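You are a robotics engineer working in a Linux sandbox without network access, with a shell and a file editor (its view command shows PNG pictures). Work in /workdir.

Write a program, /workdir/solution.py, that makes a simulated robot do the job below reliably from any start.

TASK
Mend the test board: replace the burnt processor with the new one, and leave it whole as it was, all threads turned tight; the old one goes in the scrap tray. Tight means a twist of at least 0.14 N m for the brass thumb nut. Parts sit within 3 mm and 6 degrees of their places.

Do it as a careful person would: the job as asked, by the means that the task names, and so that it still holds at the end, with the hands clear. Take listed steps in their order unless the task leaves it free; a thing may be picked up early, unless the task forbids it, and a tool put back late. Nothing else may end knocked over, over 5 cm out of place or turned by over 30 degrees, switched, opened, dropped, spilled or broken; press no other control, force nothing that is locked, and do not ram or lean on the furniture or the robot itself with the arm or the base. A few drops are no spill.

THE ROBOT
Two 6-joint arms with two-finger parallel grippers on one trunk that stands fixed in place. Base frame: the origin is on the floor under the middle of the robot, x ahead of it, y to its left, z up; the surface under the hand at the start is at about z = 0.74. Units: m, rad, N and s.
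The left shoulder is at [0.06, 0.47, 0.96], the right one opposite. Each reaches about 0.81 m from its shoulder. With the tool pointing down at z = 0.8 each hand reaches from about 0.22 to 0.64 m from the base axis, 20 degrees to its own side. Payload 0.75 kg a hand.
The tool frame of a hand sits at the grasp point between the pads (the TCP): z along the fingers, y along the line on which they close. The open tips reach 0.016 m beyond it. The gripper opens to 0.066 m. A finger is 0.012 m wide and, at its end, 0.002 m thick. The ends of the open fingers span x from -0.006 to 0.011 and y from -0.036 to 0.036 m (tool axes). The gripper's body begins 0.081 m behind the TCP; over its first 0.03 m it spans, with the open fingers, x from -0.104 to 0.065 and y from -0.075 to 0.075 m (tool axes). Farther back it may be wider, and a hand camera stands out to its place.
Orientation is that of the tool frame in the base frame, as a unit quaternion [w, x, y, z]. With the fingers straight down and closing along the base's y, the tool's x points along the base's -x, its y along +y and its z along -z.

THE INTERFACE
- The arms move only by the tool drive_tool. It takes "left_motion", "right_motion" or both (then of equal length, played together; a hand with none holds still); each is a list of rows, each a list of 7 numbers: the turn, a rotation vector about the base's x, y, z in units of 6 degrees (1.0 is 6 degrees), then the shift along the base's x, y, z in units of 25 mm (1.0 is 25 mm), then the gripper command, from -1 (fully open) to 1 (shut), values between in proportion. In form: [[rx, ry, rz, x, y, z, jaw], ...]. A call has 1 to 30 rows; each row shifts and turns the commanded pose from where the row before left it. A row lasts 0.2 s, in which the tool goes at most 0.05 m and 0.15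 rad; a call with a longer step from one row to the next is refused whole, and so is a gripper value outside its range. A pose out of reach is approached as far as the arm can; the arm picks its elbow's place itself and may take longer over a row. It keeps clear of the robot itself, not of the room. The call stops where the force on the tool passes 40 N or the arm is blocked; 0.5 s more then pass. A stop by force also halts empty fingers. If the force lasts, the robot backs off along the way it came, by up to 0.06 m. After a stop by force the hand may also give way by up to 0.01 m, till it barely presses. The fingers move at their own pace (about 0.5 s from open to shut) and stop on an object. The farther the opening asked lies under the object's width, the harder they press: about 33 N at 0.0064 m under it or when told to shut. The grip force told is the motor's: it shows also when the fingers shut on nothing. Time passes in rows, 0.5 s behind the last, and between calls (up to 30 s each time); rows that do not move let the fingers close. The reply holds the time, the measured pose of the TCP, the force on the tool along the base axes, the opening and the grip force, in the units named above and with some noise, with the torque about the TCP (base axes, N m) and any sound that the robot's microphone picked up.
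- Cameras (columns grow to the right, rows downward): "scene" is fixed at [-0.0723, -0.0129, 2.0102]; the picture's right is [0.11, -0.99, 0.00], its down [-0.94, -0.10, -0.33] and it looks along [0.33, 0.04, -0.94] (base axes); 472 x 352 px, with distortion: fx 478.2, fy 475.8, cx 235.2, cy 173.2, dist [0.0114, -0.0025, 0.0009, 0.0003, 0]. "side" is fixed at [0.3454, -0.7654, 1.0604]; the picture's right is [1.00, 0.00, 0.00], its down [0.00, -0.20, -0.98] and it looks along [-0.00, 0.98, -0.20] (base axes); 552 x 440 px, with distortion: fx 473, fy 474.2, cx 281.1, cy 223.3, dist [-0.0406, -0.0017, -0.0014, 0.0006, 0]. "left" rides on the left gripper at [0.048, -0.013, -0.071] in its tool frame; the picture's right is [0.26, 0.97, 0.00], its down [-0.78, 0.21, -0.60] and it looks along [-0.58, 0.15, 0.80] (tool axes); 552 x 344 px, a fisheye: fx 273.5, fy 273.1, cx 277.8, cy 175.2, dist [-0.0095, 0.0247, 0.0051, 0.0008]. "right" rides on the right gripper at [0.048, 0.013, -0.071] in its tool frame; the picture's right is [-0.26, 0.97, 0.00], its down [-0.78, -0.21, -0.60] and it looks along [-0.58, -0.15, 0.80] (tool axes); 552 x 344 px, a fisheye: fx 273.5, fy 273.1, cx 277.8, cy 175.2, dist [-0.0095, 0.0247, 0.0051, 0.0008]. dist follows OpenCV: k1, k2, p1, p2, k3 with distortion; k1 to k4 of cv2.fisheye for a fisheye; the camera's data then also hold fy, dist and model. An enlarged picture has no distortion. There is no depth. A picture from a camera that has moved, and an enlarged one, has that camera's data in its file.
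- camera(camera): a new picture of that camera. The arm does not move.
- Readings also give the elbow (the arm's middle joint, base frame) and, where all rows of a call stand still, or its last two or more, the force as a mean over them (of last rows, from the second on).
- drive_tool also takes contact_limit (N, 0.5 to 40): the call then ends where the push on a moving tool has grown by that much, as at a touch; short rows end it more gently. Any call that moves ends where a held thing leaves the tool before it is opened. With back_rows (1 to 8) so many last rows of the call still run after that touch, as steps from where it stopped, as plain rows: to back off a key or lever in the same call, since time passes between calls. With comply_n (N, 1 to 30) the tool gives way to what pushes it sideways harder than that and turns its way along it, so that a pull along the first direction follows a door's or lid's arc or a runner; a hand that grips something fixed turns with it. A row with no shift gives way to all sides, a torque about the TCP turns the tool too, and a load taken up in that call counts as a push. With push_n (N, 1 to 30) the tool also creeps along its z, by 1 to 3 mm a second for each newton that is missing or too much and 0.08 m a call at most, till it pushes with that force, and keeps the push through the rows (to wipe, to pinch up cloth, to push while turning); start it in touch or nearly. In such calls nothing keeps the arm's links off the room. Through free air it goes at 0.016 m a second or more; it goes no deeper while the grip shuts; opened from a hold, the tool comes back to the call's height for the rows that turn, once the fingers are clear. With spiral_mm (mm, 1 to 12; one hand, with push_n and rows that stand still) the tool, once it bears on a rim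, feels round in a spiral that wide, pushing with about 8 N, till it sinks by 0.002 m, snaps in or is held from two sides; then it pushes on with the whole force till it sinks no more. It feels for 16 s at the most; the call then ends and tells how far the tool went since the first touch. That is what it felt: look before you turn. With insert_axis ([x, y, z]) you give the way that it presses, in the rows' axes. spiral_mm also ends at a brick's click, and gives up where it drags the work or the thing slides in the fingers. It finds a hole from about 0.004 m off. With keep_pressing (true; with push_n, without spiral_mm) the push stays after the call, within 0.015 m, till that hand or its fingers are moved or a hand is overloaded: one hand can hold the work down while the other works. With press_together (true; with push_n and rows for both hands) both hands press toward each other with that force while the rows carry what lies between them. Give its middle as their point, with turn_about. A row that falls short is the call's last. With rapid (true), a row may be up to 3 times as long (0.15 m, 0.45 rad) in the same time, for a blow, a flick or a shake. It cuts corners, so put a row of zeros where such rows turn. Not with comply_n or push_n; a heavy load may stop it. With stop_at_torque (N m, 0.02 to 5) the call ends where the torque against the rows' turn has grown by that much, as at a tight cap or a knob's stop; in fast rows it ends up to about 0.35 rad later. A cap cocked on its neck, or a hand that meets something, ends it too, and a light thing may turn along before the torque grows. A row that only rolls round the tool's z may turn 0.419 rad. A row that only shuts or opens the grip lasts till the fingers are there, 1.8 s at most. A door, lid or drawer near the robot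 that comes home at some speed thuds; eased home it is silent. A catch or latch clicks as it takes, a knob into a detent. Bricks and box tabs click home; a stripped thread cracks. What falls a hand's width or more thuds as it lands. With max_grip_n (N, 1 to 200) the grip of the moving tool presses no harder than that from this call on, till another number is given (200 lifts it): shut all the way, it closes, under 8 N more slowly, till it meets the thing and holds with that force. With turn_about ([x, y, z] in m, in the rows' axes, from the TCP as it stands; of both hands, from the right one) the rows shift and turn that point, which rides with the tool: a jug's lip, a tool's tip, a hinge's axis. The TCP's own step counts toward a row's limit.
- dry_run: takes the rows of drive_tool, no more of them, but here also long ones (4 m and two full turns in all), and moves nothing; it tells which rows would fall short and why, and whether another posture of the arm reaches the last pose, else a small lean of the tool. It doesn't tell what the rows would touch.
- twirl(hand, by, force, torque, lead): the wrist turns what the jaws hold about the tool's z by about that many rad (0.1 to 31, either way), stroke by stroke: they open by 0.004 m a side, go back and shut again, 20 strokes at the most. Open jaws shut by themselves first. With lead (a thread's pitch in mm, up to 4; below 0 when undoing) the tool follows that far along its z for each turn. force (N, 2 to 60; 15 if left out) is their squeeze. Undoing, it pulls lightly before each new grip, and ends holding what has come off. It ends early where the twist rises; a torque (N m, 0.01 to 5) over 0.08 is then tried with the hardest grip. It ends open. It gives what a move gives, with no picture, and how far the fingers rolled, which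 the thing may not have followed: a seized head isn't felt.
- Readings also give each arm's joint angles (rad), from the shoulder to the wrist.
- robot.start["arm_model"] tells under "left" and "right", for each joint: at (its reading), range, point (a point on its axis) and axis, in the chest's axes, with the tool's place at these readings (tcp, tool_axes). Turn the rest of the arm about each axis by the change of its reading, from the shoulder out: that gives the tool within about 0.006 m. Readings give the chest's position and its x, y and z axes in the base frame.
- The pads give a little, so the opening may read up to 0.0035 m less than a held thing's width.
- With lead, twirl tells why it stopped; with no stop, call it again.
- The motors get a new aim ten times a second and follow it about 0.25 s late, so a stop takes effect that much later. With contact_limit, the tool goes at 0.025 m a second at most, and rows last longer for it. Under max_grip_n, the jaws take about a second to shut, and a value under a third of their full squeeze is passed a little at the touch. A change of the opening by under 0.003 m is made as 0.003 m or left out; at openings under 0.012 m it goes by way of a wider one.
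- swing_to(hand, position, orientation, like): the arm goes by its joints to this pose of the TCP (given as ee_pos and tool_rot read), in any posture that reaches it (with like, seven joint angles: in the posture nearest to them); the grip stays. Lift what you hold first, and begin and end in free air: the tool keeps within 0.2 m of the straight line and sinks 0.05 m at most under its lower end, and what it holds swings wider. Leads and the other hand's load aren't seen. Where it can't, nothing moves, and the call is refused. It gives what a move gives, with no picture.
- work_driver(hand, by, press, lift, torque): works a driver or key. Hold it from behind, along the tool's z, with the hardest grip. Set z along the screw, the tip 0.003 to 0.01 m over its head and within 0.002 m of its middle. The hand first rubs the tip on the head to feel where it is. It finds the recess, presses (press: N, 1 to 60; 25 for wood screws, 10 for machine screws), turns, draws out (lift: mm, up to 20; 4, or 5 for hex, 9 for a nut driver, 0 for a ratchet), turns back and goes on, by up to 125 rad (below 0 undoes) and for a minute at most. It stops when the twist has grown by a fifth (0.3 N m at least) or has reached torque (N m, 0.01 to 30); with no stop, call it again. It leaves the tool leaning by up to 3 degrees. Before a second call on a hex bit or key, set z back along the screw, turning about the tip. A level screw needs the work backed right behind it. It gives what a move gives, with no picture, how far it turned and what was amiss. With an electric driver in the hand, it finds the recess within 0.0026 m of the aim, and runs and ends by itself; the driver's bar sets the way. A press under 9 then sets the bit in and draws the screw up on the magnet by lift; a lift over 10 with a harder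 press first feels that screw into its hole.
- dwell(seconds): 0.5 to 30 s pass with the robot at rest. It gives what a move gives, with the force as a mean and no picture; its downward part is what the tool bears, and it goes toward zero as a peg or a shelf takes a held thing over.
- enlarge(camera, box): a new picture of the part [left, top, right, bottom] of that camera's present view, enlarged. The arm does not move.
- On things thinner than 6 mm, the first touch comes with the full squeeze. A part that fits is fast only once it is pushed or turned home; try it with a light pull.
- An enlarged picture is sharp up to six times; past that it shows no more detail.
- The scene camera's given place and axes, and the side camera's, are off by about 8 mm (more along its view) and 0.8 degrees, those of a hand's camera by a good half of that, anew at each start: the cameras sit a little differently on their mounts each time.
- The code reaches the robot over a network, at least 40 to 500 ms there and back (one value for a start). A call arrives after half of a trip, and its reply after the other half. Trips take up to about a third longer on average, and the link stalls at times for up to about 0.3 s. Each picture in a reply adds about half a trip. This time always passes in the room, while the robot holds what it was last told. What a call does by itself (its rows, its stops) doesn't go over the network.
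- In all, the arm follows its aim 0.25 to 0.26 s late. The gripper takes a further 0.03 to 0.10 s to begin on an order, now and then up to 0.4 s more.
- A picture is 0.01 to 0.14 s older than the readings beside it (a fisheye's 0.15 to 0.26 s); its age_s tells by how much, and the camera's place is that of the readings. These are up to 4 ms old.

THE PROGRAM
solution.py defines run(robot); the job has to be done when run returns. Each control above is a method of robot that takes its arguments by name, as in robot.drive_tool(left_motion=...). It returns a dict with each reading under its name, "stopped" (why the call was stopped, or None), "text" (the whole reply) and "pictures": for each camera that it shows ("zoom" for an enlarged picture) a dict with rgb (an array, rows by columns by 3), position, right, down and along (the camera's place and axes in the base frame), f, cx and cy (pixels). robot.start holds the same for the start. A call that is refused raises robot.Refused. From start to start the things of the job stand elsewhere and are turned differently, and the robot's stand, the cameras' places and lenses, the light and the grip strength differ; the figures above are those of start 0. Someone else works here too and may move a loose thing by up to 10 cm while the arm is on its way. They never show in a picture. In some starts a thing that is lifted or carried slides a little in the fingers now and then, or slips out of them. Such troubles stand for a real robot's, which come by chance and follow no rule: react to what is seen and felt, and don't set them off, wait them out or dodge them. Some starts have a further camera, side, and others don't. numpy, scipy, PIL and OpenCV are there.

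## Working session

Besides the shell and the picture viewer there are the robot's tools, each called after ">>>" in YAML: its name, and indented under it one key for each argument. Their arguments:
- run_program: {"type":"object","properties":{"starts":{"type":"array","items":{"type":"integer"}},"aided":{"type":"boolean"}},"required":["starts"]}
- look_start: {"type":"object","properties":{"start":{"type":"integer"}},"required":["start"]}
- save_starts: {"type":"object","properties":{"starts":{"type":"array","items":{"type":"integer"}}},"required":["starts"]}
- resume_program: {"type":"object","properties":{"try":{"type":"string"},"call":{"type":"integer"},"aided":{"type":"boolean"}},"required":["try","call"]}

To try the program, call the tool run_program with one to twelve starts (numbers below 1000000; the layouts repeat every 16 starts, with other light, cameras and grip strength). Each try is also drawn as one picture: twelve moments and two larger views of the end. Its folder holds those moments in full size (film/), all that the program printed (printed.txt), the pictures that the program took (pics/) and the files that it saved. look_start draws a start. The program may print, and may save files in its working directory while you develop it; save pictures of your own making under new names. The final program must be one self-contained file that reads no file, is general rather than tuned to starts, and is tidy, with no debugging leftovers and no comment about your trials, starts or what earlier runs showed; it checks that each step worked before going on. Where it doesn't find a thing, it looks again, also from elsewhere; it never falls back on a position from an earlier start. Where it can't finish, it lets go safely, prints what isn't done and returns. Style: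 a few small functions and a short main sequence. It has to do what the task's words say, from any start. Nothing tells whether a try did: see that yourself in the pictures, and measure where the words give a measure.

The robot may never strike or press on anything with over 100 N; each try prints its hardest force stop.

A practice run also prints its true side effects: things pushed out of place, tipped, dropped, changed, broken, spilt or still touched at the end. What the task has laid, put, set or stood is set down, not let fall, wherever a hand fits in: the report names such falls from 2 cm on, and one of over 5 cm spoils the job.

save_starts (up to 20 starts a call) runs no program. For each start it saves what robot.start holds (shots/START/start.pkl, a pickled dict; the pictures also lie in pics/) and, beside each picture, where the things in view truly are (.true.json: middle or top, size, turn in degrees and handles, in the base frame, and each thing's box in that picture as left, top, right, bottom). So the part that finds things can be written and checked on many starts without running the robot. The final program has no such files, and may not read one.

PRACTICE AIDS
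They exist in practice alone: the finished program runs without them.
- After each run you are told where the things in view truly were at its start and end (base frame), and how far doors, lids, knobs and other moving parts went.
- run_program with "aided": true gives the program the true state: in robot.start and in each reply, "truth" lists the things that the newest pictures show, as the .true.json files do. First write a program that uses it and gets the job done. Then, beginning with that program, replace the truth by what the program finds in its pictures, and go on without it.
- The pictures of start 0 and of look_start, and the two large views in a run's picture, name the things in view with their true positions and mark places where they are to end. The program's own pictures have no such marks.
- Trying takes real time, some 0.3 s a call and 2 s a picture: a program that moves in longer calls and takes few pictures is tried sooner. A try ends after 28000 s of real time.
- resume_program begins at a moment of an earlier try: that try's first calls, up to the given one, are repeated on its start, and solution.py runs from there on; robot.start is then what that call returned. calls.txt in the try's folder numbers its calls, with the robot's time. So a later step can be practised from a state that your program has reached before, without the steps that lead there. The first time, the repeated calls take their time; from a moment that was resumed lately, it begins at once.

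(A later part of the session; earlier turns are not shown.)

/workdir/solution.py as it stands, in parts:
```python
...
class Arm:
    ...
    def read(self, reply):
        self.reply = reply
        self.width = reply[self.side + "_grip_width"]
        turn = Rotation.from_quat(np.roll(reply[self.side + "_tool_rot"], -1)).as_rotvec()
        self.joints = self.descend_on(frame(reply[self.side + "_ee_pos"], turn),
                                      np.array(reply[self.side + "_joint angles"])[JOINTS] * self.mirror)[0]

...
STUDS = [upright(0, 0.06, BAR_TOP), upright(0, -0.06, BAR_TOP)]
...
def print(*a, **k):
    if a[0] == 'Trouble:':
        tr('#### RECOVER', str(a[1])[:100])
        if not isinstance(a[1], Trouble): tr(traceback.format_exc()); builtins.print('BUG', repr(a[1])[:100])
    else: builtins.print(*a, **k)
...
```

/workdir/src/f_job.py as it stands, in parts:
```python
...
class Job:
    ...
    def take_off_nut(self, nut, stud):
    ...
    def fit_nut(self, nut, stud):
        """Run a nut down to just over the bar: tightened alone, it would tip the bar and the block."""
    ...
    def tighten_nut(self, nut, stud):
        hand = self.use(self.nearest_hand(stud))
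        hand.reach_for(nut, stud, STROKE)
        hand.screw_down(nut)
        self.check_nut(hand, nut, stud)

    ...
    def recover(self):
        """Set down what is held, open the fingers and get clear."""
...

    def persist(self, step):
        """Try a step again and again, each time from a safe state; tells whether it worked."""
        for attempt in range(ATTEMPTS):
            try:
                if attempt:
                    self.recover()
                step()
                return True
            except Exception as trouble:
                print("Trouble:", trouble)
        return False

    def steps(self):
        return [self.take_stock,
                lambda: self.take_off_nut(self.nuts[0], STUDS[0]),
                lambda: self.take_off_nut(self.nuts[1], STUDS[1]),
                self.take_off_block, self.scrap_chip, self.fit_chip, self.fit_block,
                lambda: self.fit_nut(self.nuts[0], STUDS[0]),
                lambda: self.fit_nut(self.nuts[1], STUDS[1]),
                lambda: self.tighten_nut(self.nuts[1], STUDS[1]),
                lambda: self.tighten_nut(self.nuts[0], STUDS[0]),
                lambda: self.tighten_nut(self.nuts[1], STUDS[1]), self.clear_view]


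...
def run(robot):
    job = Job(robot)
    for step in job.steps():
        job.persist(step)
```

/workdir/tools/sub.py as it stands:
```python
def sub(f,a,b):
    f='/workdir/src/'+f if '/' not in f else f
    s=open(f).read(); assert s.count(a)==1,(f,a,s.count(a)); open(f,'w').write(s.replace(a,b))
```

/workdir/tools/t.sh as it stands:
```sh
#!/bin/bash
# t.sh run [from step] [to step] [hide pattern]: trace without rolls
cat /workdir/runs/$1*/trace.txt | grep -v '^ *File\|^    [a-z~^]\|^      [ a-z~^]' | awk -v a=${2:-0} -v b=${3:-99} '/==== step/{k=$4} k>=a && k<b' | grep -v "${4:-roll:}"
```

```bash
cd /workdir && cat src/z_dev.py exp/full.py exp/drops.py tools/build.sh tools/s.sh tools/d.sh tools/devlib.py
```

```text
# ======== DEV ONLY
import pickle, time, traceback, functools
np.set_printoptions(precision=1, suppress=True, linewidth=200)
LOG = []; TR = open('trace.txt', 'w'); VIEWS = []; R = [None]
def tr(*a): print(f'{R[0].n:4d}', *a, file=TR, flush=True)
class Spy:
    def __init__(s, robot):
        s._r = robot; s.start = robot.start; s.Refused = robot.Refused; s.n = 0; s.truth = {}; R[0] = s; s.note(robot.start)
    def note(s, r):
        for i, t in enumerate(r.get('truth') or []):
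            if 'centre' in t: s.truth.setdefault(t['name'], []); s.truth[t['name']] = [u for u in r['truth'] if u['name'] == t['name']]
    def __getattr__(s, name):
        def call(**kw):
            r = getattr(s._r, name)(**kw); s.n += 1; s.note(r)
            extra = [f'{k}={v}' for k, v in r.items() if k not in ('text', 'truth', 'pictures', 'time', 'taken', 'stopped') and not k.startswith(('left_', 'right_', 'chest', 'left joints', 'right joints')) and 'times' not in k and not k.startswith(('stops so', 'stopped in'))]
            if r.get('stopped') or extra: tr(f'   !! [{name}] {str(r.get("stopped"))[:90]}', *extra)
            LOG.append((s.n, name, kw, {k: v for k, v in r.items() if k != 'pictures'}))
            return r
        return call
def pp(p): return f'{(p[:3,3]-(0,0,TABLE))/MM} y{yaw_of(p)/DEG:.1f} t{tilt_of(p)/DEG:.1f}'
def true_of(name):
    T = R[0].truth; key = {'left nut': 'brass thumb nut', 'right nut': 'brass thumb nut', 'finned block': 'finned aluminium block', 'clamp bar': 'black clamp bar'}.get(name, name)
    if key not in T or not ORIGIN: return ''
    return ' T:' + ' '.join(f"({(t['centre'][0]-ORIGIN[0])/MM:.0f},{(t['centre'][1]-ORIGIN[1])/MM:.0f},{(t['foot_top_z'][0]-TABLE)/MM:.0f} y{t['yaw']+90:.0f} t{t['tilt']})" for t in T[key])
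ORIGIN = []
def wrap(cls, name, after):
    f = getattr(cls, name)
    @functools.wraps(f)
    def g(self, *a, **k):
        try: r = f(self, *a, **k)
        except Trouble as t: tr(f'   xx {name}: {t}'); raise
        txt = after(self, r, *a, **k)
        if txt: tr(f'{name}:', txt)
        return r
    setattr(cls, name, g)
def st(h): return f'{h.side[0]} {pp(h.pose())} F{np.array(h.reply[h.side + "_force"])} w{h.width/MM:.1f} g{h.reply[h.side + "_grasp_force"]}'
def _fit(s, r, view, pose, *a):
    VIEWS.append(dict(n=R[0].n, name=s.name, view={**view.__dict__, 'rgb': view.rgb.clip(0, 255).astype(np.uint8)}, guess=pose, args=a, pose=r[0], match=r[1]))
    return f'{s.name} {pp(r[0])} d{gap(r[0], pose)[3:]/MM} m{r[1]:.2f}' + true_of(s.name)
wrap(Part, 'fit', _fit)
wrap(Arm, 'locate', lambda s, r: None if r else 'FAILED')
_trim = Arm.trim
def trim(s, goal, *a):
    n = R[0].n; g = s.pose(s.solve(goal)); _trim(s, goal, *a)
    if R[0].n - n > 6: tr(f'trim: {R[0].n - n} calls, miss {gap(s.pose(), g)[3:]/MM}')
Arm.trim = trim
wrap(Arm, 'calibrate', lambda s, r: f'{s.side} {s.error[:6]/DEG} {s.error[6:12]/MM}')
wrap(Arm, 'roll', lambda s, r, *a, **k: f'q{s.joints[5]:.2f} lag {(s.joints[5]-s.aim[5])*1000:.0f} T{s.reply[s.side + "_torque"][2]} z{(s.pose()[2,3]-TABLE)/MM:.1f} w{s.width/MM:.1f}' if s.opening == 0 else None)
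wrap(Hand, 'lower', lambda s, r, goal, *a: st(s) + f' off {gap(s.pose(), goal)[3:]/MM}')
wrap(Arm, 'drive', lambda s, r, *a, **k: SINK and SINK.append((s.pose()[:3, 3] - SINK[0][:3, 3]) / MM))
SINK = []; _sink = Arm.sink
def sink(s, goal, *a):
    SINK[:] = [goal]; _sink(s, goal, *a); tr('sink:', *[f'{p[0]:.1f},{p[1]:.1f},{p[2]:.1f}' for p in SINK[1:]], f'F{s.reply[s.side + "_force"][2]}'); SINK[:] = []
Arm.sink = sink
wrap(Hand, 'close_on', lambda s, r, *a: st(s))
wrap(Hand, 'comes_off', lambda s, r, n: f'{r} ' + st(s))
wrap(Hand, 'check_hold', lambda s, r: f'{s.hold[:3,3]/MM} tilt {s.hold[:2,2]/DEG}')
wrap(Job, 'find', lambda s, r, p: f'{p.name} {pp(p.pose)}' + true_of(p.name))
wrap(Job, 'set_aside', lambda s, r, p, *a: f'{p.name} {pp(r)}')
wrap(Job, 'turning_place', lambda s, r, *a: f'{pp(r)}')
wrap(Hand, 'regrip', lambda s, r, n, a: f'z{(n.pose[2,3]-TABLE)/MM:.2f}')
def save_state(job, k):
    import copy
    def strip(o): return {k: v for k, v in o.__dict__.items() if k != 'robot'}
    class P(pickle.Pickler):
        def persistent_id(s, o): return 'robot' if o is R[0] else None
        def reducer_override(s, o):
            if type(o).__name__ in CLASSES: return (dict, ((('__c', type(o).__name__),),), None, None, iter(o.__dict__.items()))
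            return NotImplemented
    P(open(f's{k}.pkl', 'wb')).dump(dict(job=job, origin=list(ORIGIN), n=R[0].n))
CLASSES = ('Job', 'Hand', 'Bench', 'View', 'Nut', 'Block', 'Chip', 'Tray', 'Bar')
def load_state(path):
    class U(pickle.Unpickler):
        def persistent_load(s, i): return R[0]
    d = U(open(path, 'rb')).load(); made = {}
    def build(o):
        if isinstance(o, list): return [build(v) for v in o]
        if isinstance(o, dict) and '__c' in o:
            if id(o) not in made:
                c = globals()[o['__c']]; made[id(o)] = x = c.__new__(c); x.__dict__.update({k: build(v) for k, v in o.items() if k != '__c'})
            return made[id(o)]
        return o
    ORIGIN[:] = d['origin']; R[0].n = d['n']; job = build(d['job']); fresh = Job.__new__(Job); job.robot = R[0]
    for h in job.hands:
        if not hasattr(h, 'mirror'): h.mirror = m = np.array([h.sign, 1, 1, h.sign, 1, h.sign]); h.zero = h.zero * m; h.axes = h.axes * m[:, None]; h.joints = h.joints * m; h.aim = h.aim * m; h.last_seen = h.last_seen * m; h.error[:6] *= m
    for p in (*job.nuts, job.block, job.burnt, job.fresh): p.__dict__.setdefault('misses', np.zeros(4))
    if not hasattr(job, 'bar'): job.bar = Bar('clamp bar', SEAT @ SLOT); job.spare = None
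    return job
def side_look(bench, p, half=0.05, start=0):
    v = View(pickle.load(open('/workdir/shots/%d/start.pkl' % start, 'rb'))['pictures']['side']); v.pose = bench.base @ v.pose
    R[0].enlarge(camera='side', box=v.box_round(np.array(p) + cuboid(2*half, 0, -half*.8, half*.8)))
import builtins
def print(*a, **k):
    if a[0] == 'Trouble:':
        tr('#### RECOVER', str(a[1])[:100])
        if not isinstance(a[1], Trouble): tr(traceback.format_exc()); builtins.print('BUG', repr(a[1])[:100])
    else: builtins.print(*a, **k)
real_run = run
def run(robot):
    robot = Spy(robot)
    if 'finned aluminium block' in robot.truth and robot.start['time'] < 1: ORIGIN[:] = robot.truth['finned aluminium block'][0]['centre']
    try: experiment(robot)
    except Exception as e: tr(traceback.format_exc()); print('FAILED', repr(e)[:200])
    finally: pickle.dump(LOG, open('log.pkl', 'wb')); pickle.dump(VIEWS, open('views.pkl', 'wb'))
RESUME = None
def experiment(robot):
    job, first = (load_state(RESUME[0]), RESUME[1]) if RESUME else (Job(robot), 0)
    for k, step in list(enumerate(job.steps()))[first:]:
        if k: save_state(job, k)
        tr(f'==== step {k}')
        if not job.persist(step): return print('FAILED at', k)
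    print('DONE')
RESUME = None
DROPS = {'processor': 0, 'nut': 0, 'block': 5}
LAST = 7
import random
LEFT = {}
_carry = Hand.carry_to
def carry_to(s, target, height=None):
    key = (STEP[0], s.part.name); kind = s.part.name.split()[-1]
    LEFT.setdefault(key, DROPS[kind])
    goal = STUDS[0] if STEP[0] == 7 else STUDS[1] if STEP[0] == 8 else target
    if LEFT[key] and height is None:
        LEFT[key] -= 1; part = s.part
        s.lift(part.carrying); s.check_hold()
        if kind == 'processor': x, y = RND.uniform(-0.11, 0.03), RND.uniform(-0.11, 0.04)
        elif kind == 'block': x, y = RND.uniform(-0.005, 0.012), RND.uniform(0.0, 0.14)
        else: x, y = RND.uniform(-0.11, 0.0), RND.uniform(-0.1, 0.1)
        spot = part.laid(upright(x, y, TABLE, yaw_of(part.pose) + RND.uniform(-.3, .3) * (kind != 'block')))
        s.travel(s.resting(spot, part.carrying), 0.015)
        part.pose = s.pose() @ s.hold
        s.grip(min(s.width + 0.012, OPEN)); s.robot.dwell(seconds=1.5)
        tr(f'#### DROP at {x/MM:.0f},{y/MM:.0f}', true_of(part.name), true_of('clamp bar') if kind == 'block' else '')
        part.pose = level(part.pose); s.part = None
        raise Trouble('test drop')
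    return _carry(s, target, height)
Hand.carry_to = carry_to
STEP = [0]; ATTEMPTS = 10
def experiment(robot):
    global RND
    RND = random.Random(int(robot.start['left_ee_pos'][0] * 1e4))
    job, first = (load_state(RESUME[0]), RESUME[1]) if RESUME else (Job(robot), 0)
    for k, step in list(enumerate(job.steps()))[first:LAST]:
        if k: save_state(job, k)
        tr(f'==== step {k}'); STEP[0] = k
        if not job.persist(step): return print('FAILED at', k)
    print('DONE')
#!/bin/bash
# build.sh [exp file [run step]]
cd /workdir; cat src/[a-y]_*.py > solution.py
if [ -n "$1" ]; then cat src/z_dev.py "$1" >> solution.py; fi
if [ -n "$2" ]; then echo "RESUME = ('/workdir/runs/$2/s$3.pkl', $3)" >> solution.py; grep "==== step $3" runs/$2/trace.txt; fi
python3 -m py_compile solution.py
#!/bin/bash
# s.sh run: steps and troubles of each start
for r in /workdir/runs/$1*; do echo "== ${r##*/}"; grep "====\|RECOVER" $r/trace.txt | cut -c1-75 | tr '\n' ';' | sed 's/==== step/s/g; s/#### RECOVER/!/g; s/  */ /g'; echo; done
#!/bin/bash
# d.sh run: drops, finds, troubles
for r in /workdir/runs/$1*; do echo "== ${r##*/}"; grep "====\|####\|find:" $r/trace.txt | grep -v "scrap tray\|xx find" | sed 's/#### //; s/RECOVER/!/; s/processor//; s/  */ /g' | grep -v "! test drop" | cut -c1-${2:-110}; done
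import glob,pickle,json,os
_src=''.join(open(f).read() for f in sorted(glob.glob('/workdir/src/[a-y]_*.py')))
exec(compile(_src,'/tmp/_all.py','exec')); open('/tmp/_all.py','w').write(_src)
np.set_printoptions(precision=2,suppress=True,linewidth=200)
def show(ims,cols=3,out='/tmp/m.png',scale=1):
    ims=[np.clip(i,0,255).astype(np.uint8) for i in ims]; ims=[np.dstack([i]*3) if i.ndim==2 else i for i in ims]
    if scale!=1: ims=[cv2.resize(i,None,fx=scale,fy=scale,interpolation=cv2.INTER_AREA) for i in ims]
    h=max(i.shape[0] for i in ims); w=max(i.shape[1] for i in ims); rows=-(-len(ims)//cols)
    W=np.zeros((h*rows,w*min(cols,len(ims)),3),np.uint8)
    for k,i in enumerate(ims): W[k//cols*h:k//cols*h+i.shape[0],k%cols*w:k%cols*w+i.shape[1]]=i
    cv2.imwrite(out,W[...,::-1])
from PIL import Image
def pic(path):
    j=json.load(open(path.replace('.png','.json'))); j['rgb']=np.array(Image.open(path).convert('RGB')); return j
def state(path):
    d=pickle.load(open(path,'rb')); bench=Bench.__new__(Bench); bench.__dict__.update(d['bench']); arms={}
    for s in ('left','right'):
        a=Arm.__new__(Arm); a.__dict__.update(d[s]); a.bench=bench; arms[s]=a
    return bench,arms,d
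def pnp(view,known,start):
    view.pose=start
    for reach in (40,8,3):
        pairs=match_print(view,known,reach)
        if pairs is None: return None
        P=view.pose
        f=least_squares(lambda x: softened((view.project(pairs[0],nudged(P,x[3:],x[:3]))-pairs[1]).ravel(),.5),np.zeros(6),x_scale=.01)
        view.pose=nudged(P,f.x[3:],f.x[:3])
    return view.pose,len(pairs[0]),np.sqrt((f.fun**2).mean())
def mkview(d):
    v=View.__new__(View); v.__dict__.update(d); v.rgb=v.rgb.astype(np.float32); return v
def data(pat,tag):
    out=[]
    for f in sorted(glob.glob(f'/workdir/runs/{pat}/data.pkl')):
        d=pickle.load(open(f,'rb'))
        for e in d['D']:
            if e['tag']==tag: e['view']=mkview(e['view']); e['run']=f.split('/')[-2]; e['start_truth']=d['truth']; out.append(e)
    return out
class _Rob: pass
def load_job(path):
    class U(pickle.Unpickler):
        def persistent_load(s, i): return None
    d = U(open(path, 'rb')).load(); made = {}
    def build(o):
        if isinstance(o, list): return [build(v) for v in o]
        if isinstance(o, dict) and '__c' in o:
            if id(o) not in made:
                c = globals()[o['__c']]; made[id(o)] = x = c.__new__(c); x.__dict__.update({k: build(v) for k, v in o.items() if k != '__c'})
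            return made[id(o)]
        return o
    return build(d['job'])
def scene_view(job, path):
    v = View(pic(path)); v.pose = job.bench.shift @ v.pose; return v
class Done(BaseException): pass
class Replay:
    """Returns a run's logged replies in order."""
    class Refused(Exception): pass
    def __init__(s, run, n, until=1e9):
        s.log = pickle.load(open(f'/workdir/runs/{run}/log.pkl', 'rb')); s.until = until
        files = [f for f in sorted(glob.glob(f'/workdir/runs/{run}/pics/*.png'), key=lambda f: int(f.split('/')[-1].split('_')[0])) if '/000_' not in f]
        shots = [e[0] for e in s.log if e[1] in ('camera', 'enlarge')]
        s.files = dict(zip(shots, files[-len(shots):])); s.by = {e[0]: e for e in s.log}; s.n = n
    def __getattr__(s, name):
        def call(**kw):
            s.n += 1
            if s.n > s.until or s.n not in s.by: raise Done()
            n, was, _, r = s.by[s.n]; assert was == name, (n, was, name)
            if n in s.files: r = dict(r, pictures={'zoom' if name == 'enlarge' else kw['camera']: pic(s.files[n])})
            return r
        return call
def replay(run, step, until):
    class U(pickle.Unpickler):
        def persistent_load(s, i): return None
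    n = U(open(f'/workdir/runs/{run}/s{step}.pkl', 'rb')).load()['n']
    job = load_job(f'/workdir/runs/{run}/s{step}.pkl'); rob = Replay(run, n, until)
    for o in (job, job.bench, *job.hands): o.robot = rob
    return job, rob
def play_from(job, step):
    try:
        for st in job.steps()[step:]: job.persist(st)
    except Done: pass
```

```bash
cd /workdir && cat > /tmp/e.py <<'EOF'
exec(open('/workdir/tools/sub.py').read())
sub('f_job.py', '''        return [self.take_stock,
                lambda: self.take_off_nut(self.nuts[0], STUDS[0]),
                lambda: self.take_off_nut(self.nuts[1], STUDS[1]),
                self.take_off_block, self.scrap_chip, self.fit_chip, self.fit_block,
                lambda: self.fit_nut(self.nuts[0], STUDS[0]),
                lambda: self.fit_nut(self.nuts[1], STUDS[1]),
                lambda: self.tighten_nut(self.nuts[1], STUDS[1]),
                lambda: self.tighten_nut(self.nuts[0], STUDS[0]),
                lambda: self.tighten_nut(self.nuts[1], STUDS[1]), self.clear_view]
''', '''        left, right = zip(self.nuts, STUDS)
        return [("find the parts", self.take_stock),
                ("take off the left nut", lambda: self.take_off_nut(*left)),
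                ("take off the right nut", lambda: self.take_off_nut(*right)),
                ("take off the finned block with its bar", self.take_off_block),
                ("put the burnt processor in the scrap tray", self.scrap_chip),
                ("fit the new processor", self.fit_chip),
                ("fit the finned block with its bar", self.fit_block),
                ("fit the left nut", lambda: self.fit_nut(*left)),
                ("fit the right nut", lambda: self.fit_nut(*right)),
                ("tighten the right nut", lambda: self.tighten_nut(*right)),
                ("tighten the left nut", lambda: self.tighten_nut(*left)),
                ("check that the right nut is still tight", lambda: self.tighten_nut(*right)),
                ("take the hands away", self.clear_view)]
''')
sub('f_job.py', '''    for step in job.steps():
        job.persist(step)''', '''    steps = job.steps()
    while steps and job.persist(steps[0][1]):
        steps.pop(0)
    if steps:
        job.persist(job.clear_view, fresh=False)
        print("Not done:", "; ".join(name for name, _ in steps))
''')
sub('f_job.py', '''    def persist(self, step):''', '''    def persist(self, step, fresh=True):''')
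sub('f_job.py', '''                if attempt:
                    self.recover()''', '''                if attempt or not fresh:
                    self.recover()''')
EOF
python3 /tmp/e.py; sed -i 's/for k, step in list/for k, (_, step) in list/' exp/full.py exp/drops.py; sed -i 's/for st in job.steps()\[step:\]/for _, st in job.steps()[step:]/' tools/devlib.py; tools/build.sh exp/full.py; tail -5 solution.py
```

```text
    for k, (_, step) in list(enumerate(job.steps()))[first:]:
        if k: save_state(job, k)
        tr(f'==== step {k}')
        if not job.persist(step): return print('FAILED at', k)
    print('DONE')
```

>>> run_program:
  starts: [10,13,7,32,33,34,35,36,38,43]
  aided: true

```text
start 10: the program ran to its end; ended at 1245 s after 1119 calls; force stops 0; side effects: none; picture: runs/050_start10/film.png
truly, at the start (base frame, m): new processor middle [0.315, -0.034, 0.755], turned -96.0 degrees; finned aluminium block middle [0.462, 0.062, 0.78], turned -90.0 degrees; black clamp bar middle [0.462, 0.062, 0.773], turned -90.0 degrees; brass thumb nut middle [0.462, 0.122, 0.788], turned -90.0 degrees; brass thumb nut middle [0.462, 0.002, 0.788], turned -90.0 degrees; rig scrap top [0.487, -0.138, 0.744], turned -90.0 degrees; scrap tray middle [0.487, -0.138, 0.751], turned -90.0 degrees; pink chip rest middle [0.315, -0.034, 0.746], turned -96.0 degrees; disk caddy middle [0.437, -0.313, 0.745], turned -87.0 degrees; black blower middle [0.317, -0.315, 0.745], turned -98.0 degrees; copper heat pipe middle [0.547, -0.408, 0.753], turned -90.0 degrees; pink chip rest middle [0.312, 0.267, 0.746], turned -90.0 degrees; pink cooler rest middle [0.547, -0.41, 0.748], turned -90.0 degrees; blue main board middle [0.377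, -0.46, 0.748], turned -88.0 degrees; swab tube middle [0.365, 0.457, 0.781], turned -90.0 degrees; left lid hinge middle [0.647, -0.445, 0.766], turned -95.0 degrees
truly, at the end (base frame, m): new processor middle [0.462, 0.062, 0.761], turned -90.0 degrees; finned aluminium block middle [0.462, 0.062, 0.78], turned -90.0 degrees; black clamp bar middle [0.463, 0.061, 0.774], turned -90.0 degrees; brass thumb nut middle [0.462, 0.122, 0.789], turned 19.0 degrees; brass thumb nut middle [0.462, 0.002, 0.788], turned -132.0 degrees; burnt processor middle [0.475, -0.144, 0.746], turned -90.0 degrees; rig scrap top [0.487, -0.138, 0.744], turned -90.0 degrees; yellow dusting brush middle [0.365, 0.57, 0.785], turned -90.0 degrees; swab tube middle [0.365, 0.457, 0.781], turned -90.0 degrees; green swab lid middle [0.365, 0.513, 0.748], turned -90.0 degrees; blue main board middle [0.377, -0.46, 0.748], turned -88.0 degrees; orange spray cap middle [0.365, 0.625, 0.752], turned -90.0 degrees; blue spray bottle middle [0.365, 0.685, 0.793], turned -90.0 degrees; black blower middle [0.317, -0.315, 0.745], turned -98.0 degrees; pink chip rest middle [0.312, 0.267, 0.746], turned -90.0 degrees; disk caddy middle [0.437, -0.313, 0.745], turned -87.0 degrees
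DONE

start 13: the program ran to its end; ended at 1626 s after 1076 calls; force stops 0; side effects: none; picture: runs/050_start13/film.png
truly, at the start (base frame, m): new processor middle [0.278, -0.009, 0.755], turned -59.0 degrees; finned aluminium block middle [0.362, 0.212, 0.78], turned -90.0 degrees; black clamp bar middle [0.362, 0.212, 0.773], turned -90.0 degrees; brass thumb nut middle [0.362, 0.272, 0.788], turned -90.0 degrees; brass thumb nut middle [0.362, 0.152, 0.788], turned -90.0 degrees; rig scrap top [0.387, 0.012, 0.744], turned -90.0 degrees; scrap tray middle [0.387, 0.012, 0.751], turned -90.0 degrees; pink chip rest middle [0.278, -0.009, 0.746], turned -59.0 degrees; disk caddy middle [0.337, -0.163, 0.745], turned -87.0 degrees; black blower middle [0.217, -0.165, 0.745], turned -98.0 degrees; copper heat pipe middle [0.447, -0.258, 0.753], turned -90.0 degrees; test board leaflet middle [0.601, 0.12, 0.873], turned -84.0 degrees; pink cooler rest middle [0.447, -0.26, 0.748], turned -90.0 degrees; swab tube middle [0.265, 0.607, 0.781], turned -90.0 degrees; blue main board middle [0.277, -0.31, 0.748], turned -88.0 degrees; pink chip rest middle [0.212, 0.417, 0.746], turned -90.0 degrees
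truly, at the end (base frame, m): new processor middle [0.362, 0.212, 0.761], turned -90.0 degrees; finned aluminium block middle [0.362, 0.212, 0.78], turned -90.0 degrees; black clamp bar middle [0.363, 0.212, 0.773], turned -90.0 degrees; brass thumb nut middle [0.362, 0.272, 0.789], turned 16.0 degrees; brass thumb nut middle [0.362, 0.152, 0.788], turned -78.0 degrees; burnt processor middle [0.38, 0.023, 0.746], turned -90.0 degrees; rig scrap top [0.387, 0.012, 0.744], turned -90.0 degrees; swab tube middle [0.265, 0.607, 0.781], turned -90.0 degrees; pink chip rest middle [0.212, 0.417, 0.746], turned -90.0 degrees; green swab lid middle [0.265, 0.663, 0.748], turned -90.0 degrees; yellow dusting brush middle [0.265, 0.72, 0.785], turned -90.0 degrees; blue main board middle [0.277, -0.31, 0.748], turned -88.0 degrees; orange spray cap middle [0.265, 0.775, 0.752], turned -90.0 degrees; right lid hinge middle [0.547, -0.365, 0.766], turned -85.0 degrees; white cleaning caddy middle [0.45, 0.74, 0.754], turned -90.0 degrees; blue spray bottle middle [0.265, 0.835, 0.793], turned -90.0 degrees
DONE

start 7: the program ran to its end; ended at 1584 s after 1128 calls; force stops 0; side effects: none; picture: runs/050_start7/film.png
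truly, at the start (base frame, m): new processor middle [0.284, 0.05, 0.755], turned -80.0 degrees; finned aluminium block middle [0.462, 0.162, 0.78], turned -90.0 degrees; black clamp bar middle [0.462, 0.162, 0.773], turned -90.0 degrees; brass thumb nut middle [0.462, 0.222, 0.788], turned -90.0 degrees; brass thumb nut middle [0.462, 0.102, 0.788], turned -90.0 degrees; rig scrap top [0.471, -0.03, 0.744], turned -80.0 degrees; pink chip rest middle [0.284, 0.05, 0.746], turned -80.0 degrees; scrap tray middle [0.471, -0.03, 0.751], turned -80.0 degrees; pink chip rest middle [0.312, 0.367, 0.746], turned -90.0 degrees; black blower middle [0.317, -0.215, 0.745], turned -98.0 degrees; disk caddy middle [0.437, -0.213, 0.745], turned -87.0 degrees; swab tube middle [0.365, 0.557, 0.781], turned -90.0 degrees
truly, at the end (base frame, m): new processor middle [0.462, 0.162, 0.761], turned -90.0 degrees; finned aluminium block middle [0.462, 0.162, 0.78], turned -90.0 degrees; black clamp bar middle [0.461, 0.162, 0.773], turned -90.0 degrees; brass thumb nut middle [0.462, 0.222, 0.788], turned -120.0 degrees; brass thumb nut middle [0.462, 0.102, 0.789], turned 76.0 degrees; burnt processor middle [0.464, -0.021, 0.746], turned -80.0 degrees; rig scrap top [0.471, -0.03, 0.744], turned -80.0 degrees; swab tube middle [0.365, 0.557, 0.781], turned -90.0 degrees; yellow dusting brush middle [0.365, 0.67, 0.785], turned -90.0 degrees; green swab lid middle [0.365, 0.613, 0.748], turned -90.0 degrees; pink chip rest middle [0.312, 0.367, 0.746], turned -90.0 degrees; blue main board middle [0.377, -0.36, 0.748], turned -88.0 degrees; orange spray cap middle [0.365, 0.725, 0.752], turned -90.0 degrees; blue spray bottle middle [0.365, 0.785, 0.793], turned -90.0 degrees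; black blower middle [0.317, -0.215, 0.745], turned -98.0 degrees; pink cooler rest middle [0.547, -0.31, 0.748], turned -90.0 degrees
DONE

start 32: the program ran to its end; ended at 1499 s after 1186 calls; force stops 0; side effects: none; picture: runs/050_start32/film.png
truly, at the start (base frame, m): new processor middle [0.267, 0.008, 0.755], turned -86.0 degrees; finned aluminium block middle [0.412, 0.112, 0.78], turned -90.0 degrees; black clamp bar middle [0.412, 0.112, 0.773], turned -90.0 degrees; brass thumb nut middle [0.412, 0.172, 0.788], turned -90.0 degrees; brass thumb nut middle [0.412, 0.052, 0.788], turned -90.0 degrees; rig scrap top [0.437, -0.088, 0.744], turned -90.0 degrees; pink chip rest middle [0.267, 0.008, 0.746], turned -86.0 degrees; pink chip rest middle [0.262, 0.317, 0.746], turned -90.0 degrees; scrap tray middle [0.437, -0.088, 0.751], turned -90.0 degrees; swab tube middle [0.315, 0.507, 0.781], turned -90.0 degrees; black blower middle [0.267, -0.265, 0.745], turned -98.0 degrees; disk caddy middle [0.387, -0.263, 0.745], turned -87.0 degrees; test board leaflet middle [0.689, 0.059, 0.873], turned -72.0 degrees; green swab lid middle [0.315, 0.563, 0.748], turned -90.0 degrees
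truly, at the end (base frame, m): new processor middle [0.412, 0.112, 0.761], turned -90.0 degrees; finned aluminium block middle [0.412, 0.112, 0.78], turned -90.0 degrees; black clamp bar middle [0.411, 0.112, 0.773], turned -90.0 degrees; brass thumb nut middle [0.412, 0.172, 0.788], turned -105.0 degrees; brass thumb nut middle [0.412, 0.052, 0.789], turned 34.0 degrees; burnt processor middle [0.431, -0.099, 0.746], turned -90.0 degrees; rig scrap top [0.437, -0.088, 0.744], turned -90.0 degrees; swab tube middle [0.315, 0.507, 0.781], turned -90.0 degrees; yellow dusting brush middle [0.315, 0.62, 0.785], turned -90.0 degrees; green swab lid middle [0.315, 0.563, 0.748], turned -90.0 degrees; blue main board middle [0.327, -0.41, 0.748], turned -88.0 degrees; orange spray cap middle [0.315, 0.675, 0.752], turned -90.0 degrees; blue spray bottle middle [0.315, 0.735, 0.793], turned -90.0 degrees; pink chip rest middle [0.262, 0.317, 0.746], turned -90.0 degrees; black blower middle [0.267, -0.265, 0.745], turned -98.0 degrees; pink cooler rest middle [0.497, -0.36, 0.748], turned -90.0 degrees
DONE

start 33: the program ran to its end; ended at 1600 s after 1089 calls; force stops 0; side effects: none; picture: runs/050_start33/film.png
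truly, at the start (base frame, m): new processor middle [0.31, 0.062, 0.755], turned -91.0 degrees; finned aluminium block middle [0.412, 0.212, 0.78], turned -90.0 degrees; black clamp bar middle [0.412, 0.212, 0.773], turned -90.0 degrees; brass thumb nut middle [0.412, 0.272, 0.788], turned -90.0 degrees; brass thumb nut middle [0.412, 0.152, 0.788], turned -90.0 degrees; rig scrap top [0.424, 0.036, 0.744], turned 24.0 degrees; pink chip rest middle [0.31, 0.062, 0.746], turned -91.0 degrees; pink chip rest middle [0.262, 0.417, 0.746], turned -90.0 degrees; black blower middle [0.267, -0.165, 0.745], turned -98.0 degrees; scrap tray middle [0.424, 0.036, 0.751], turned 24.0 degrees; disk caddy middle [0.387, -0.163, 0.745], turned -87.0 degrees; swab tube middle [0.315, 0.607, 0.781], turned -90.0 degrees; copper heat pipe middle [0.497, -0.258, 0.753], turned -90.0 degrees; blue main board middle [0.327, -0.31, 0.748], turned -88.0 degrees; green swab lid middle [0.315, 0.663, 0.748], turned -90.0 degrees; pink cooler rest middle [0.497, -0.26, 0.748], turned -90.0 degrees
truly, at the end (base frame, m): new processor middle [0.412, 0.212, 0.761], turned -90.0 degrees; finned aluminium block middle [0.412, 0.212, 0.78], turned -90.0 degrees; black clamp bar middle [0.413, 0.211, 0.774], turned -90.0 degrees; brass thumb nut middle [0.412, 0.272, 0.789], turned 29.0 degrees; brass thumb nut middle [0.412, 0.152, 0.788], turned -54.0 degrees; burnt processor middle [0.415, 0.042, 0.746], turned -67.0 degrees; rig scrap top [0.424, 0.036, 0.744], turned 24.0 degrees; swab tube middle [0.315, 0.607, 0.781], turned -90.0 degrees; pink chip rest middle [0.262, 0.417, 0.746], turned -90.0 degrees; green swab lid middle [0.315, 0.663, 0.748], turned -90.0 degrees; yellow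 dusting brush middle [0.315, 0.72, 0.785], turned -90.0 degrees; blue main board middle [0.327, -0.31, 0.748], turned -88.0 degrees; orange spray cap middle [0.315, 0.775, 0.752], turned -90.0 degrees; blue spray bottle middle [0.315, 0.835, 0.793], turned -90.0 degrees; white cleaning caddy middle [0.5, 0.74, 0.754], turned -90.0 degrees; pink cooler rest middle [0.497, -0.26, 0.748], turned -90.0 degrees
DONE

start 34: the program ran to its end; ended at 1609 s after 1143 calls; force stops 0; side effects: none; picture: runs/050_start34/film.png
truly, at the start (base frame, m): new processor middle [0.342, 0.041, 0.755], turned -93.0 degrees; finned aluminium block middle [0.462, 0.212, 0.78], turned -90.0 degrees; black clamp bar middle [0.462, 0.212, 0.773], turned -90.0 degrees; brass thumb nut middle [0.462, 0.272, 0.788], turned -90.0 degrees; brass thumb nut middle [0.462, 0.152, 0.788], turned -90.0 degrees; rig scrap top [0.487, 0.012, 0.744], turned -90.0 degrees; pink chip rest middle [0.342, 0.041, 0.746], turned -93.0 degrees; scrap tray middle [0.487, 0.012, 0.751], turned -90.0 degrees; black blower middle [0.317, -0.165, 0.745], turned -98.0 degrees; pink chip rest middle [0.312, 0.417, 0.746], turned -90.0 degrees; disk caddy middle [0.437, -0.163, 0.745], turned -87.0 degrees; copper heat pipe middle [0.547, -0.258, 0.753], turned -90.0 degrees; test board leaflet middle [0.691, 0.194, 0.873], turned -91.0 degrees; swab tube middle [0.365, 0.607, 0.781], turned -90.0 degrees; blue main board middle [0.377, -0.31, 0.748], turned -88.0 degrees; pink cooler rest middle [0.547, -0.26, 0.748], turned -90.0 degrees
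truly, at the end (base frame, m): new processor middle [0.462, 0.212, 0.761], turned -90.0 degrees; finned aluminium block middle [0.462, 0.212, 0.78], turned -90.0 degrees; black clamp bar middle [0.463, 0.211, 0.773], turned -90.0 degrees; brass thumb nut middle [0.462, 0.272, 0.789], turned 56.0 degrees; brass thumb nut middle [0.462, 0.152, 0.788], turned 47.0 degrees; burnt processor middle [0.481, 0.02, 0.746], turned -91.0 degrees; rig scrap top [0.487, 0.012, 0.744], turned -90.0 degrees; swab tube middle [0.365, 0.607, 0.781], turned -90.0 degrees; pink chip rest middle [0.312, 0.417, 0.746], turned -90.0 degrees; green swab lid middle [0.365, 0.663, 0.748], turned -90.0 degrees; yellow dusting brush middle [0.365, 0.72, 0.785], turned -90.0 degrees; blue main board middle [0.377, -0.31, 0.748], turned -88.0 degrees; orange spray cap middle [0.365, 0.775, 0.752], turned -90.0 degrees; blue spray bottle middle [0.365, 0.835, 0.793], turned -90.0 degrees; black blower middle [0.317, -0.165, 0.745], turned -98.0 degrees; pink cooler rest middle [0.547, -0.26, 0.748], turned -90.0 degrees
DONE

start 35: the program ran to its end; ended at 1458 s after 1303 calls; force stops 0; side effects: none; picture: runs/050_start35/film.png
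truly, at the start (base frame, m): new processor middle [0.273, -0.03, 0.755], turned -61.0 degrees; finned aluminium block middle [0.412, 0.112, 0.78], turned -90.0 degrees; black clamp bar middle [0.412, 0.112, 0.773], turned -90.0 degrees; brass thumb nut middle [0.412, 0.172, 0.788], turned -90.0 degrees; brass thumb nut middle [0.412, 0.052, 0.788], turned -90.0 degrees; rig scrap top [0.437, -0.088, 0.744], turned -90.0 degrees; pink chip rest middle [0.273, -0.03, 0.746], turned -61.0 degrees; scrap tray middle [0.437, -0.088, 0.751], turned -90.0 degrees; pink chip rest middle [0.262, 0.317, 0.746], turned -90.0 degrees; disk caddy middle [0.387, -0.263, 0.745], turned -87.0 degrees; black blower middle [0.267, -0.265, 0.745], turned -98.0 degrees; swab tube middle [0.315, 0.507, 0.781], turned -90.0 degrees; test board leaflet middle [0.627, 0.028, 0.873], turned -91.0 degrees; copper heat pipe middle [0.497, -0.358, 0.753], turned -90.0 degrees; pink cooler rest middle [0.497, -0.36, 0.748], turned -90.0 degrees; blue main board middle [0.327, -0.41, 0.748], turned -88.0 degrees
truly, at the end (base frame, m): new processor middle [0.412, 0.112, 0.761], turned -91.0 degrees; finned aluminium block middle [0.412, 0.112, 0.78], turned -90.0 degrees; black clamp bar middle [0.413, 0.111, 0.774], turned -90.0 degrees; brass thumb nut middle [0.412, 0.172, 0.789], turned -107.0 degrees; brass thumb nut middle [0.412, 0.052, 0.788], turned -52.0 degrees; burnt processor middle [0.428, -0.077, 0.746], turned -89.0 degrees; rig scrap top [0.436, -0.088, 0.744], turned -90.0 degrees; swab tube middle [0.315, 0.507, 0.781], turned -90.0 degrees; yellow dusting brush middle [0.315, 0.62, 0.785], turned -90.0 degrees; green swab lid middle [0.315, 0.563, 0.748], turned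 -90.0 degrees; blue main board middle [0.327, -0.41, 0.748], turned -88.0 degrees; orange spray cap middle [0.315, 0.675, 0.752], turned -90.0 degrees; blue spray bottle middle [0.315, 0.735, 0.793], turned -90.0 degrees; pink chip rest middle [0.262, 0.317, 0.746], turned -90.0 degrees; pink cooler rest middle [0.497, -0.36, 0.748], turned -90.0 degrees; white cleaning caddy middle [0.5, 0.64, 0.754], turned -90.0 degrees
DONE

start 36: the program ran to its end; ended at 1028 s after 818 calls; force stops 0; side effects: none; picture: runs/050_start36/film.png
truly, at the start (base frame, m): new processor middle [0.299, -0.094, 0.755], turned -99.0 degrees; finned aluminium block middle [0.412, 0.112, 0.78], turned -90.0 degrees; black clamp bar middle [0.412, 0.112, 0.773], turned -90.0 degrees; brass thumb nut middle [0.412, 0.172, 0.788], turned -90.0 degrees; brass thumb nut middle [0.412, 0.052, 0.788], turned -90.0 degrees; rig scrap top [0.417, -0.092, 0.744], turned 161.0 degrees; pink chip rest middle [0.299, -0.094, 0.746], turned -99.0 degrees; pink chip rest middle [0.262, 0.317, 0.746], turned -90.0 degrees; scrap tray middle [0.417, -0.092, 0.751], turned 161.0 degrees; black blower middle [0.267, -0.265, 0.745], turned -98.0 degrees; swab tube middle [0.315, 0.507, 0.781], turned -90.0 degrees; disk caddy middle [0.387, -0.263, 0.745], turned -87.0 degrees; green swab lid middle [0.315, 0.563, 0.748], turned -90.0 degrees; copper heat pipe middle [0.497, -0.358, 0.753], turned -90.0 degrees; yellow dusting brush middle [0.315, 0.62, 0.785], turned -90.0 degrees
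truly, at the end (base frame, m): new processor middle [0.412, 0.112, 0.761], turned -90.0 degrees; finned aluminium block middle [0.412, 0.112, 0.78], turned -90.0 degrees; black clamp bar middle [0.412, 0.112, 0.774], turned -90.0 degrees; brass thumb nut middle [0.412, 0.172, 0.789], turned 142.0 degrees; brass thumb nut middle [0.307, -0.01, 0.751], turned 79.0 degrees; burnt processor middle [0.413, -0.085, 0.746], turned -110.0 degrees; rig scrap top [0.417, -0.092, 0.744], turned 161.0 degrees; blue main board middle [0.327, -0.41, 0.748], turned -88.0 degrees; pink chip rest middle [0.262, 0.317, 0.746], turned -90.0 degrees; black blower middle [0.267, -0.265, 0.745], turned -98.0 degrees; pink cooler rest middle [0.497, -0.36, 0.748], turned -90.0 degrees; disk caddy middle [0.387, -0.263, 0.745], turned -87.0 degrees; copper heat pipe middle [0.497, -0.358, 0.753], turned -90.0 degrees; right lid hinge middle [0.597, -0.465, 0.766], turned -85.0 degrees; left lid hinge middle [0.597, -0.395, 0.766], turned -95.0 degrees
FAILED at 8

start 38: the program ran to its end; ended at 1490 s after 1197 calls; force stops 0; side effects: none; picture: runs/050_start38/film.png
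truly, at the start (base frame, m): new processor middle [0.311, -0.234, 0.755], turned -104.0 degrees; finned aluminium block middle [0.462, -0.038, 0.78], turned -90.0 degrees; black clamp bar middle [0.462, -0.038, 0.773], turned -90.0 degrees; brass thumb nut middle [0.462, 0.022, 0.788], turned -90.0 degrees; brass thumb nut middle [0.462, -0.098, 0.788], turned -90.0 degrees; rig scrap top [0.457, -0.213, 0.744], turned -103.0 degrees; disk caddy middle [0.437, -0.413, 0.745], turned -87.0 degrees; scrap tray middle [0.457, -0.213, 0.751], turned -103.0 degrees; black blower middle [0.317, -0.415, 0.745], turned -98.0 degrees; pink chip rest middle [0.311, -0.234, 0.746], turned -104.0 degrees; copper heat pipe middle [0.547, -0.508, 0.753], turned -90.0 degrees; pink cooler rest middle [0.547, -0.51, 0.748], turned -90.0 degrees; pink chip rest middle [0.312, 0.167, 0.746], turned -90.0 degrees; blue main board middle [0.377, -0.56, 0.748], turned -88.0 degrees; left lid hinge middle [0.647, -0.545, 0.766], turned -95.0 degrees; test board leaflet middle [0.742, -0.146, 0.873], turned -92.0 degrees
truly, at the end (base frame, m): new processor middle [0.462, -0.038, 0.761], turned -90.0 degrees; finned aluminium block middle [0.462, -0.037, 0.78], turned -90.0 degrees; black clamp bar middle [0.463, -0.037, 0.774], turned -90.0 degrees; brass thumb nut middle [0.462, 0.022, 0.789], turned 125.0 degrees; brass thumb nut middle [0.462, -0.098, 0.788], turned -95.0 degrees; burnt processor middle [0.448, -0.218, 0.746], turned -103.0 degrees; rig scrap top [0.457, -0.213, 0.744], turned -103.0 degrees; yellow dusting brush middle [0.365, 0.47, 0.785], turned -90.0 degrees; orange spray cap middle [0.365, 0.525, 0.752], turned -90.0 degrees; blue main board middle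 [0.377, -0.56, 0.748], turned -88.0 degrees; swab tube middle [0.365, 0.357, 0.781], turned -90.0 degrees; green swab lid middle [0.365, 0.413, 0.748], turned -90.0 degrees; black blower middle [0.317, -0.415, 0.745], turned -98.0 degrees; disk caddy middle [0.437, -0.413, 0.745], turned -87.0 degrees; copper heat pipe middle [0.547, -0.508, 0.753], turned -90.0 degrees; pink cooler rest middle [0.547, -0.51, 0.748], turned -90.0 degrees
DONE

start 43: the program ran to its end; ended at 1303 s after 1142 calls; force stops 0; side effects: none; picture: runs/050_start43/film.png
truly, at the start (base frame, m): new processor middle [0.302, 0.016, 0.755], turned -81.0 degrees; finned aluminium block middle [0.462, 0.062, 0.78], turned -90.0 degrees; black clamp bar middle [0.462, 0.062, 0.773], turned -90.0 degrees; brass thumb nut middle [0.462, 0.122, 0.788], turned -90.0 degrees; brass thumb nut middle [0.462, 0.002, 0.788], turned -90.0 degrees; rig scrap top [0.487, -0.138, 0.744], turned -90.0 degrees; pink chip rest middle [0.302, 0.016, 0.746], turned -81.0 degrees; pink chip rest middle [0.312, 0.267, 0.746], turned -90.0 degrees; scrap tray middle [0.487, -0.138, 0.751], turned -90.0 degrees; black blower middle [0.317, -0.315, 0.745], turned -98.0 degrees; disk caddy middle [0.437, -0.313, 0.745], turned -87.0 degrees; swab tube middle [0.365, 0.457, 0.781], turned -90.0 degrees; test board leaflet middle [0.693, -0.077, 0.873], turned -91.0 degrees; copper heat pipe middle [0.547, -0.408, 0.753], turned -90.0 degrees; green swab lid middle [0.365, 0.513, 0.748], turned -90.0 degrees; blue main board middle [0.377, -0.46, 0.748], turned -88.0 degrees
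truly, at the end (base frame, m): new processor middle [0.462, 0.062, 0.761], turned -90.0 degrees; finned aluminium block middle [0.462, 0.062, 0.78], turned -90.0 degrees; black clamp bar middle [0.463, 0.061, 0.774], turned -90.0 degrees; brass thumb nut middle [0.462, 0.122, 0.789], turned 109.0 degrees; brass thumb nut middle [0.462, 0.002, 0.788], turned 82.0 degrees; burnt processor middle [0.476, -0.145, 0.746], turned -90.0 degrees; rig scrap top [0.487, -0.138, 0.744], turned -90.0 degrees; yellow dusting brush middle [0.365, 0.57, 0.785], turned -90.0 degrees; swab tube middle [0.365, 0.457, 0.781], turned -90.0 degrees; green swab lid middle [0.365, 0.513, 0.748], turned -90.0 degrees; blue main board middle [0.377, -0.46, 0.748], turned -88.0 degrees; orange spray cap middle [0.365, 0.625, 0.752], turned -90.0 degrees; blue spray bottle middle [0.365, 0.685, 0.793], turned -90.0 degrees; black blower middle [0.317, -0.315, 0.745], turned -98.0 degrees; disk caddy middle [0.437, -0.313, 0.745], turned -87.0 degrees; pink chip rest middle [0.312, 0.267, 0.746], turned -90.0 degrees
DONE
```

```bash
cd /workdir; tools/s.sh 050
```

```text
== 050_start10
 0 s 0; 33 s 1; 169 s 2; 341 s 3; 391 s 4; 503 s 5; 556 s 6; 620 s 7; 765 s 8; 930 s 9;1000 s 10;1055 s 11;1115 s 12;
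== 050_start13
 0 s 0; 34 s 1; 167 s 2; 305 s 3; 354 s 4; 417 s 5; 473 s 6; 547 s 7; 675 s 8; 808 s 9; 887 s 10; 943 s 11; 984 ! stopped in row 2 (left hand): the held thing left the too;1073 s 12;
== 050_start32
 0 s 0; 33 s 1; 180 s 2; 309 s 3; 359 s 4; 459 ! the fingers missed the burnt processor; 494 ! something is in the way at the burnt processor; 565 s 5; 629 s 6; 695 s 7; 854 s 8;1009 s 9;1074 s 10;1130 s 11;1183 s 12;
== 050_start33
 0 s 0; 34 s 1; 159 s 2; 303 s 3; 360 s 4; 423 s 5; 478 s 6; 549 s 7; 708 s 8; 845 s 9; 917 s 10; 970 s 11;1028 ! stopped in row 2 (left hand): the held thing left the too;1086 s 12;
== 050_start34
 0 s 0; 34 s 1; 167 s 2; 306 s 3; 359 s 4; 421 s 5; 474 s 6; 539 s 7; 695 s 8; 852 s 9; 954 ! stopped in row 2 (left hand): the held thing left the too;1029 s 10;1080 s 11;1140 s 12;
== 050_start35
 0 s 0; 34 s 1; 163 ! the left nut is not as it should be; 221 s 2; 352 s 3; 402 s 4; 462 s 5; 519 s 6; 602 s 7; 878 s 8;1038 s 9;1115 s 10;1167 s 11;1207 ! stopped in row 2 (left hand): the held thing left the too;1300 s 12;
== 050_start36
 0 s 0; 34 s 1; 160 s 2; 303 s 3; 352 s 4; 416 s 5; 532 s 6; 604 s 7; 751 s 8; 793 ! stopped in row 8 (left hand): the held thing left the too; 802 ! there is no room to turn the right nut over; 804 ! there is no room to turn the right nut over; 806 ! there is no room to turn the right nut over; 808 ! there is no room to turn the right nut over; 810 ! there is no room to turn the right nut over; 812 ! there is no room to turn the right nut over; 814 ! there is no room to turn the right nut over; 816 ! there is no room to turn the right nut over; 818 ! there is no room to turn the right nut over;
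== 050_start38
 0 s 0; 34 s 1; 197 s 2; 353 s 3; 399 s 4; 468 s 5; 529 s 6; 600 ! the clamp bar does not sit in its place; 685 s 7; 857 s 8; 998 s 9;1067 s 10;1124 s 11;1194 s 12;
== 050_start43
 0 s 0; 36 s 1; 163 s 2; 332 s 3; 381 s 4; 497 s 5; 545 s 6; 621 s 7; 772 s 8; 936 s 9;1020 s 10;1085 s 11;1139 s 12;
== 050_start7
 0 s 0; 35 s 1; 165 s 2; 296 s 3; 344 s 4; 415 s 5; 450 ! stopped in row 8 (left hand): the held thing left the too; 565 s 6; 635 s 7; 789 s 8; 947 s 9;1004 s 10;1056 s 11;1125 s 12;
```

```bash
cd /workdir && tools/t.sh 050_start36 751 806 | cut -c1-200 | head -40; tools/t.sh 050_start13 943 1010 | cut -c1-150 | head -60
```

```text
(no output)
```

```bash
cd /workdir && python3 tools/pics.py 050_start36 802 801 800 799; cat tools/pics.py tools/t.sh tools/x.sh
```

```text
import sys
exec(open('/workdir/tools/devlib.py').read())
run=sys.argv[1]; r=Replay(run,0); ims=[]
for n in map(int,sys.argv[2:]):
    k=min(r.files,key=lambda m:abs(m-n)); im=pic(r.files[k])['rgb']; im=cv2.resize(im,None,fx=400/max(im.shape),fy=400/max(im.shape),interpolation=cv2.INTER_AREA); cv2.putText(im,str(k),(3,14),0,.5,(0,255,0)); ims.append(im)
show(ims,4)
#!/bin/bash
# t.sh run [from step] [to step] [hide pattern]: trace without rolls
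cat /workdir/runs/$1*/trace.txt | grep -v '^ *File\|^    [a-z~^]\|^      [ a-z~^]' | awk -v a=${2:-0} -v b=${3:-99} '/==== step/{k=$4} k>=a && k<b' | grep -v "${4:-roll:}"
#!/bin/bash
# x.sh run_start [lines before]: trace round each trouble
grep -v '^ *File\|^    [a-z~^]\|^      [ a-z~^]' /workdir/runs/$1/trace.txt | grep -v "roll:" | grep -B${2:-5} "RECOVER\|Traceback" | cut -c1-${3:-190}
```

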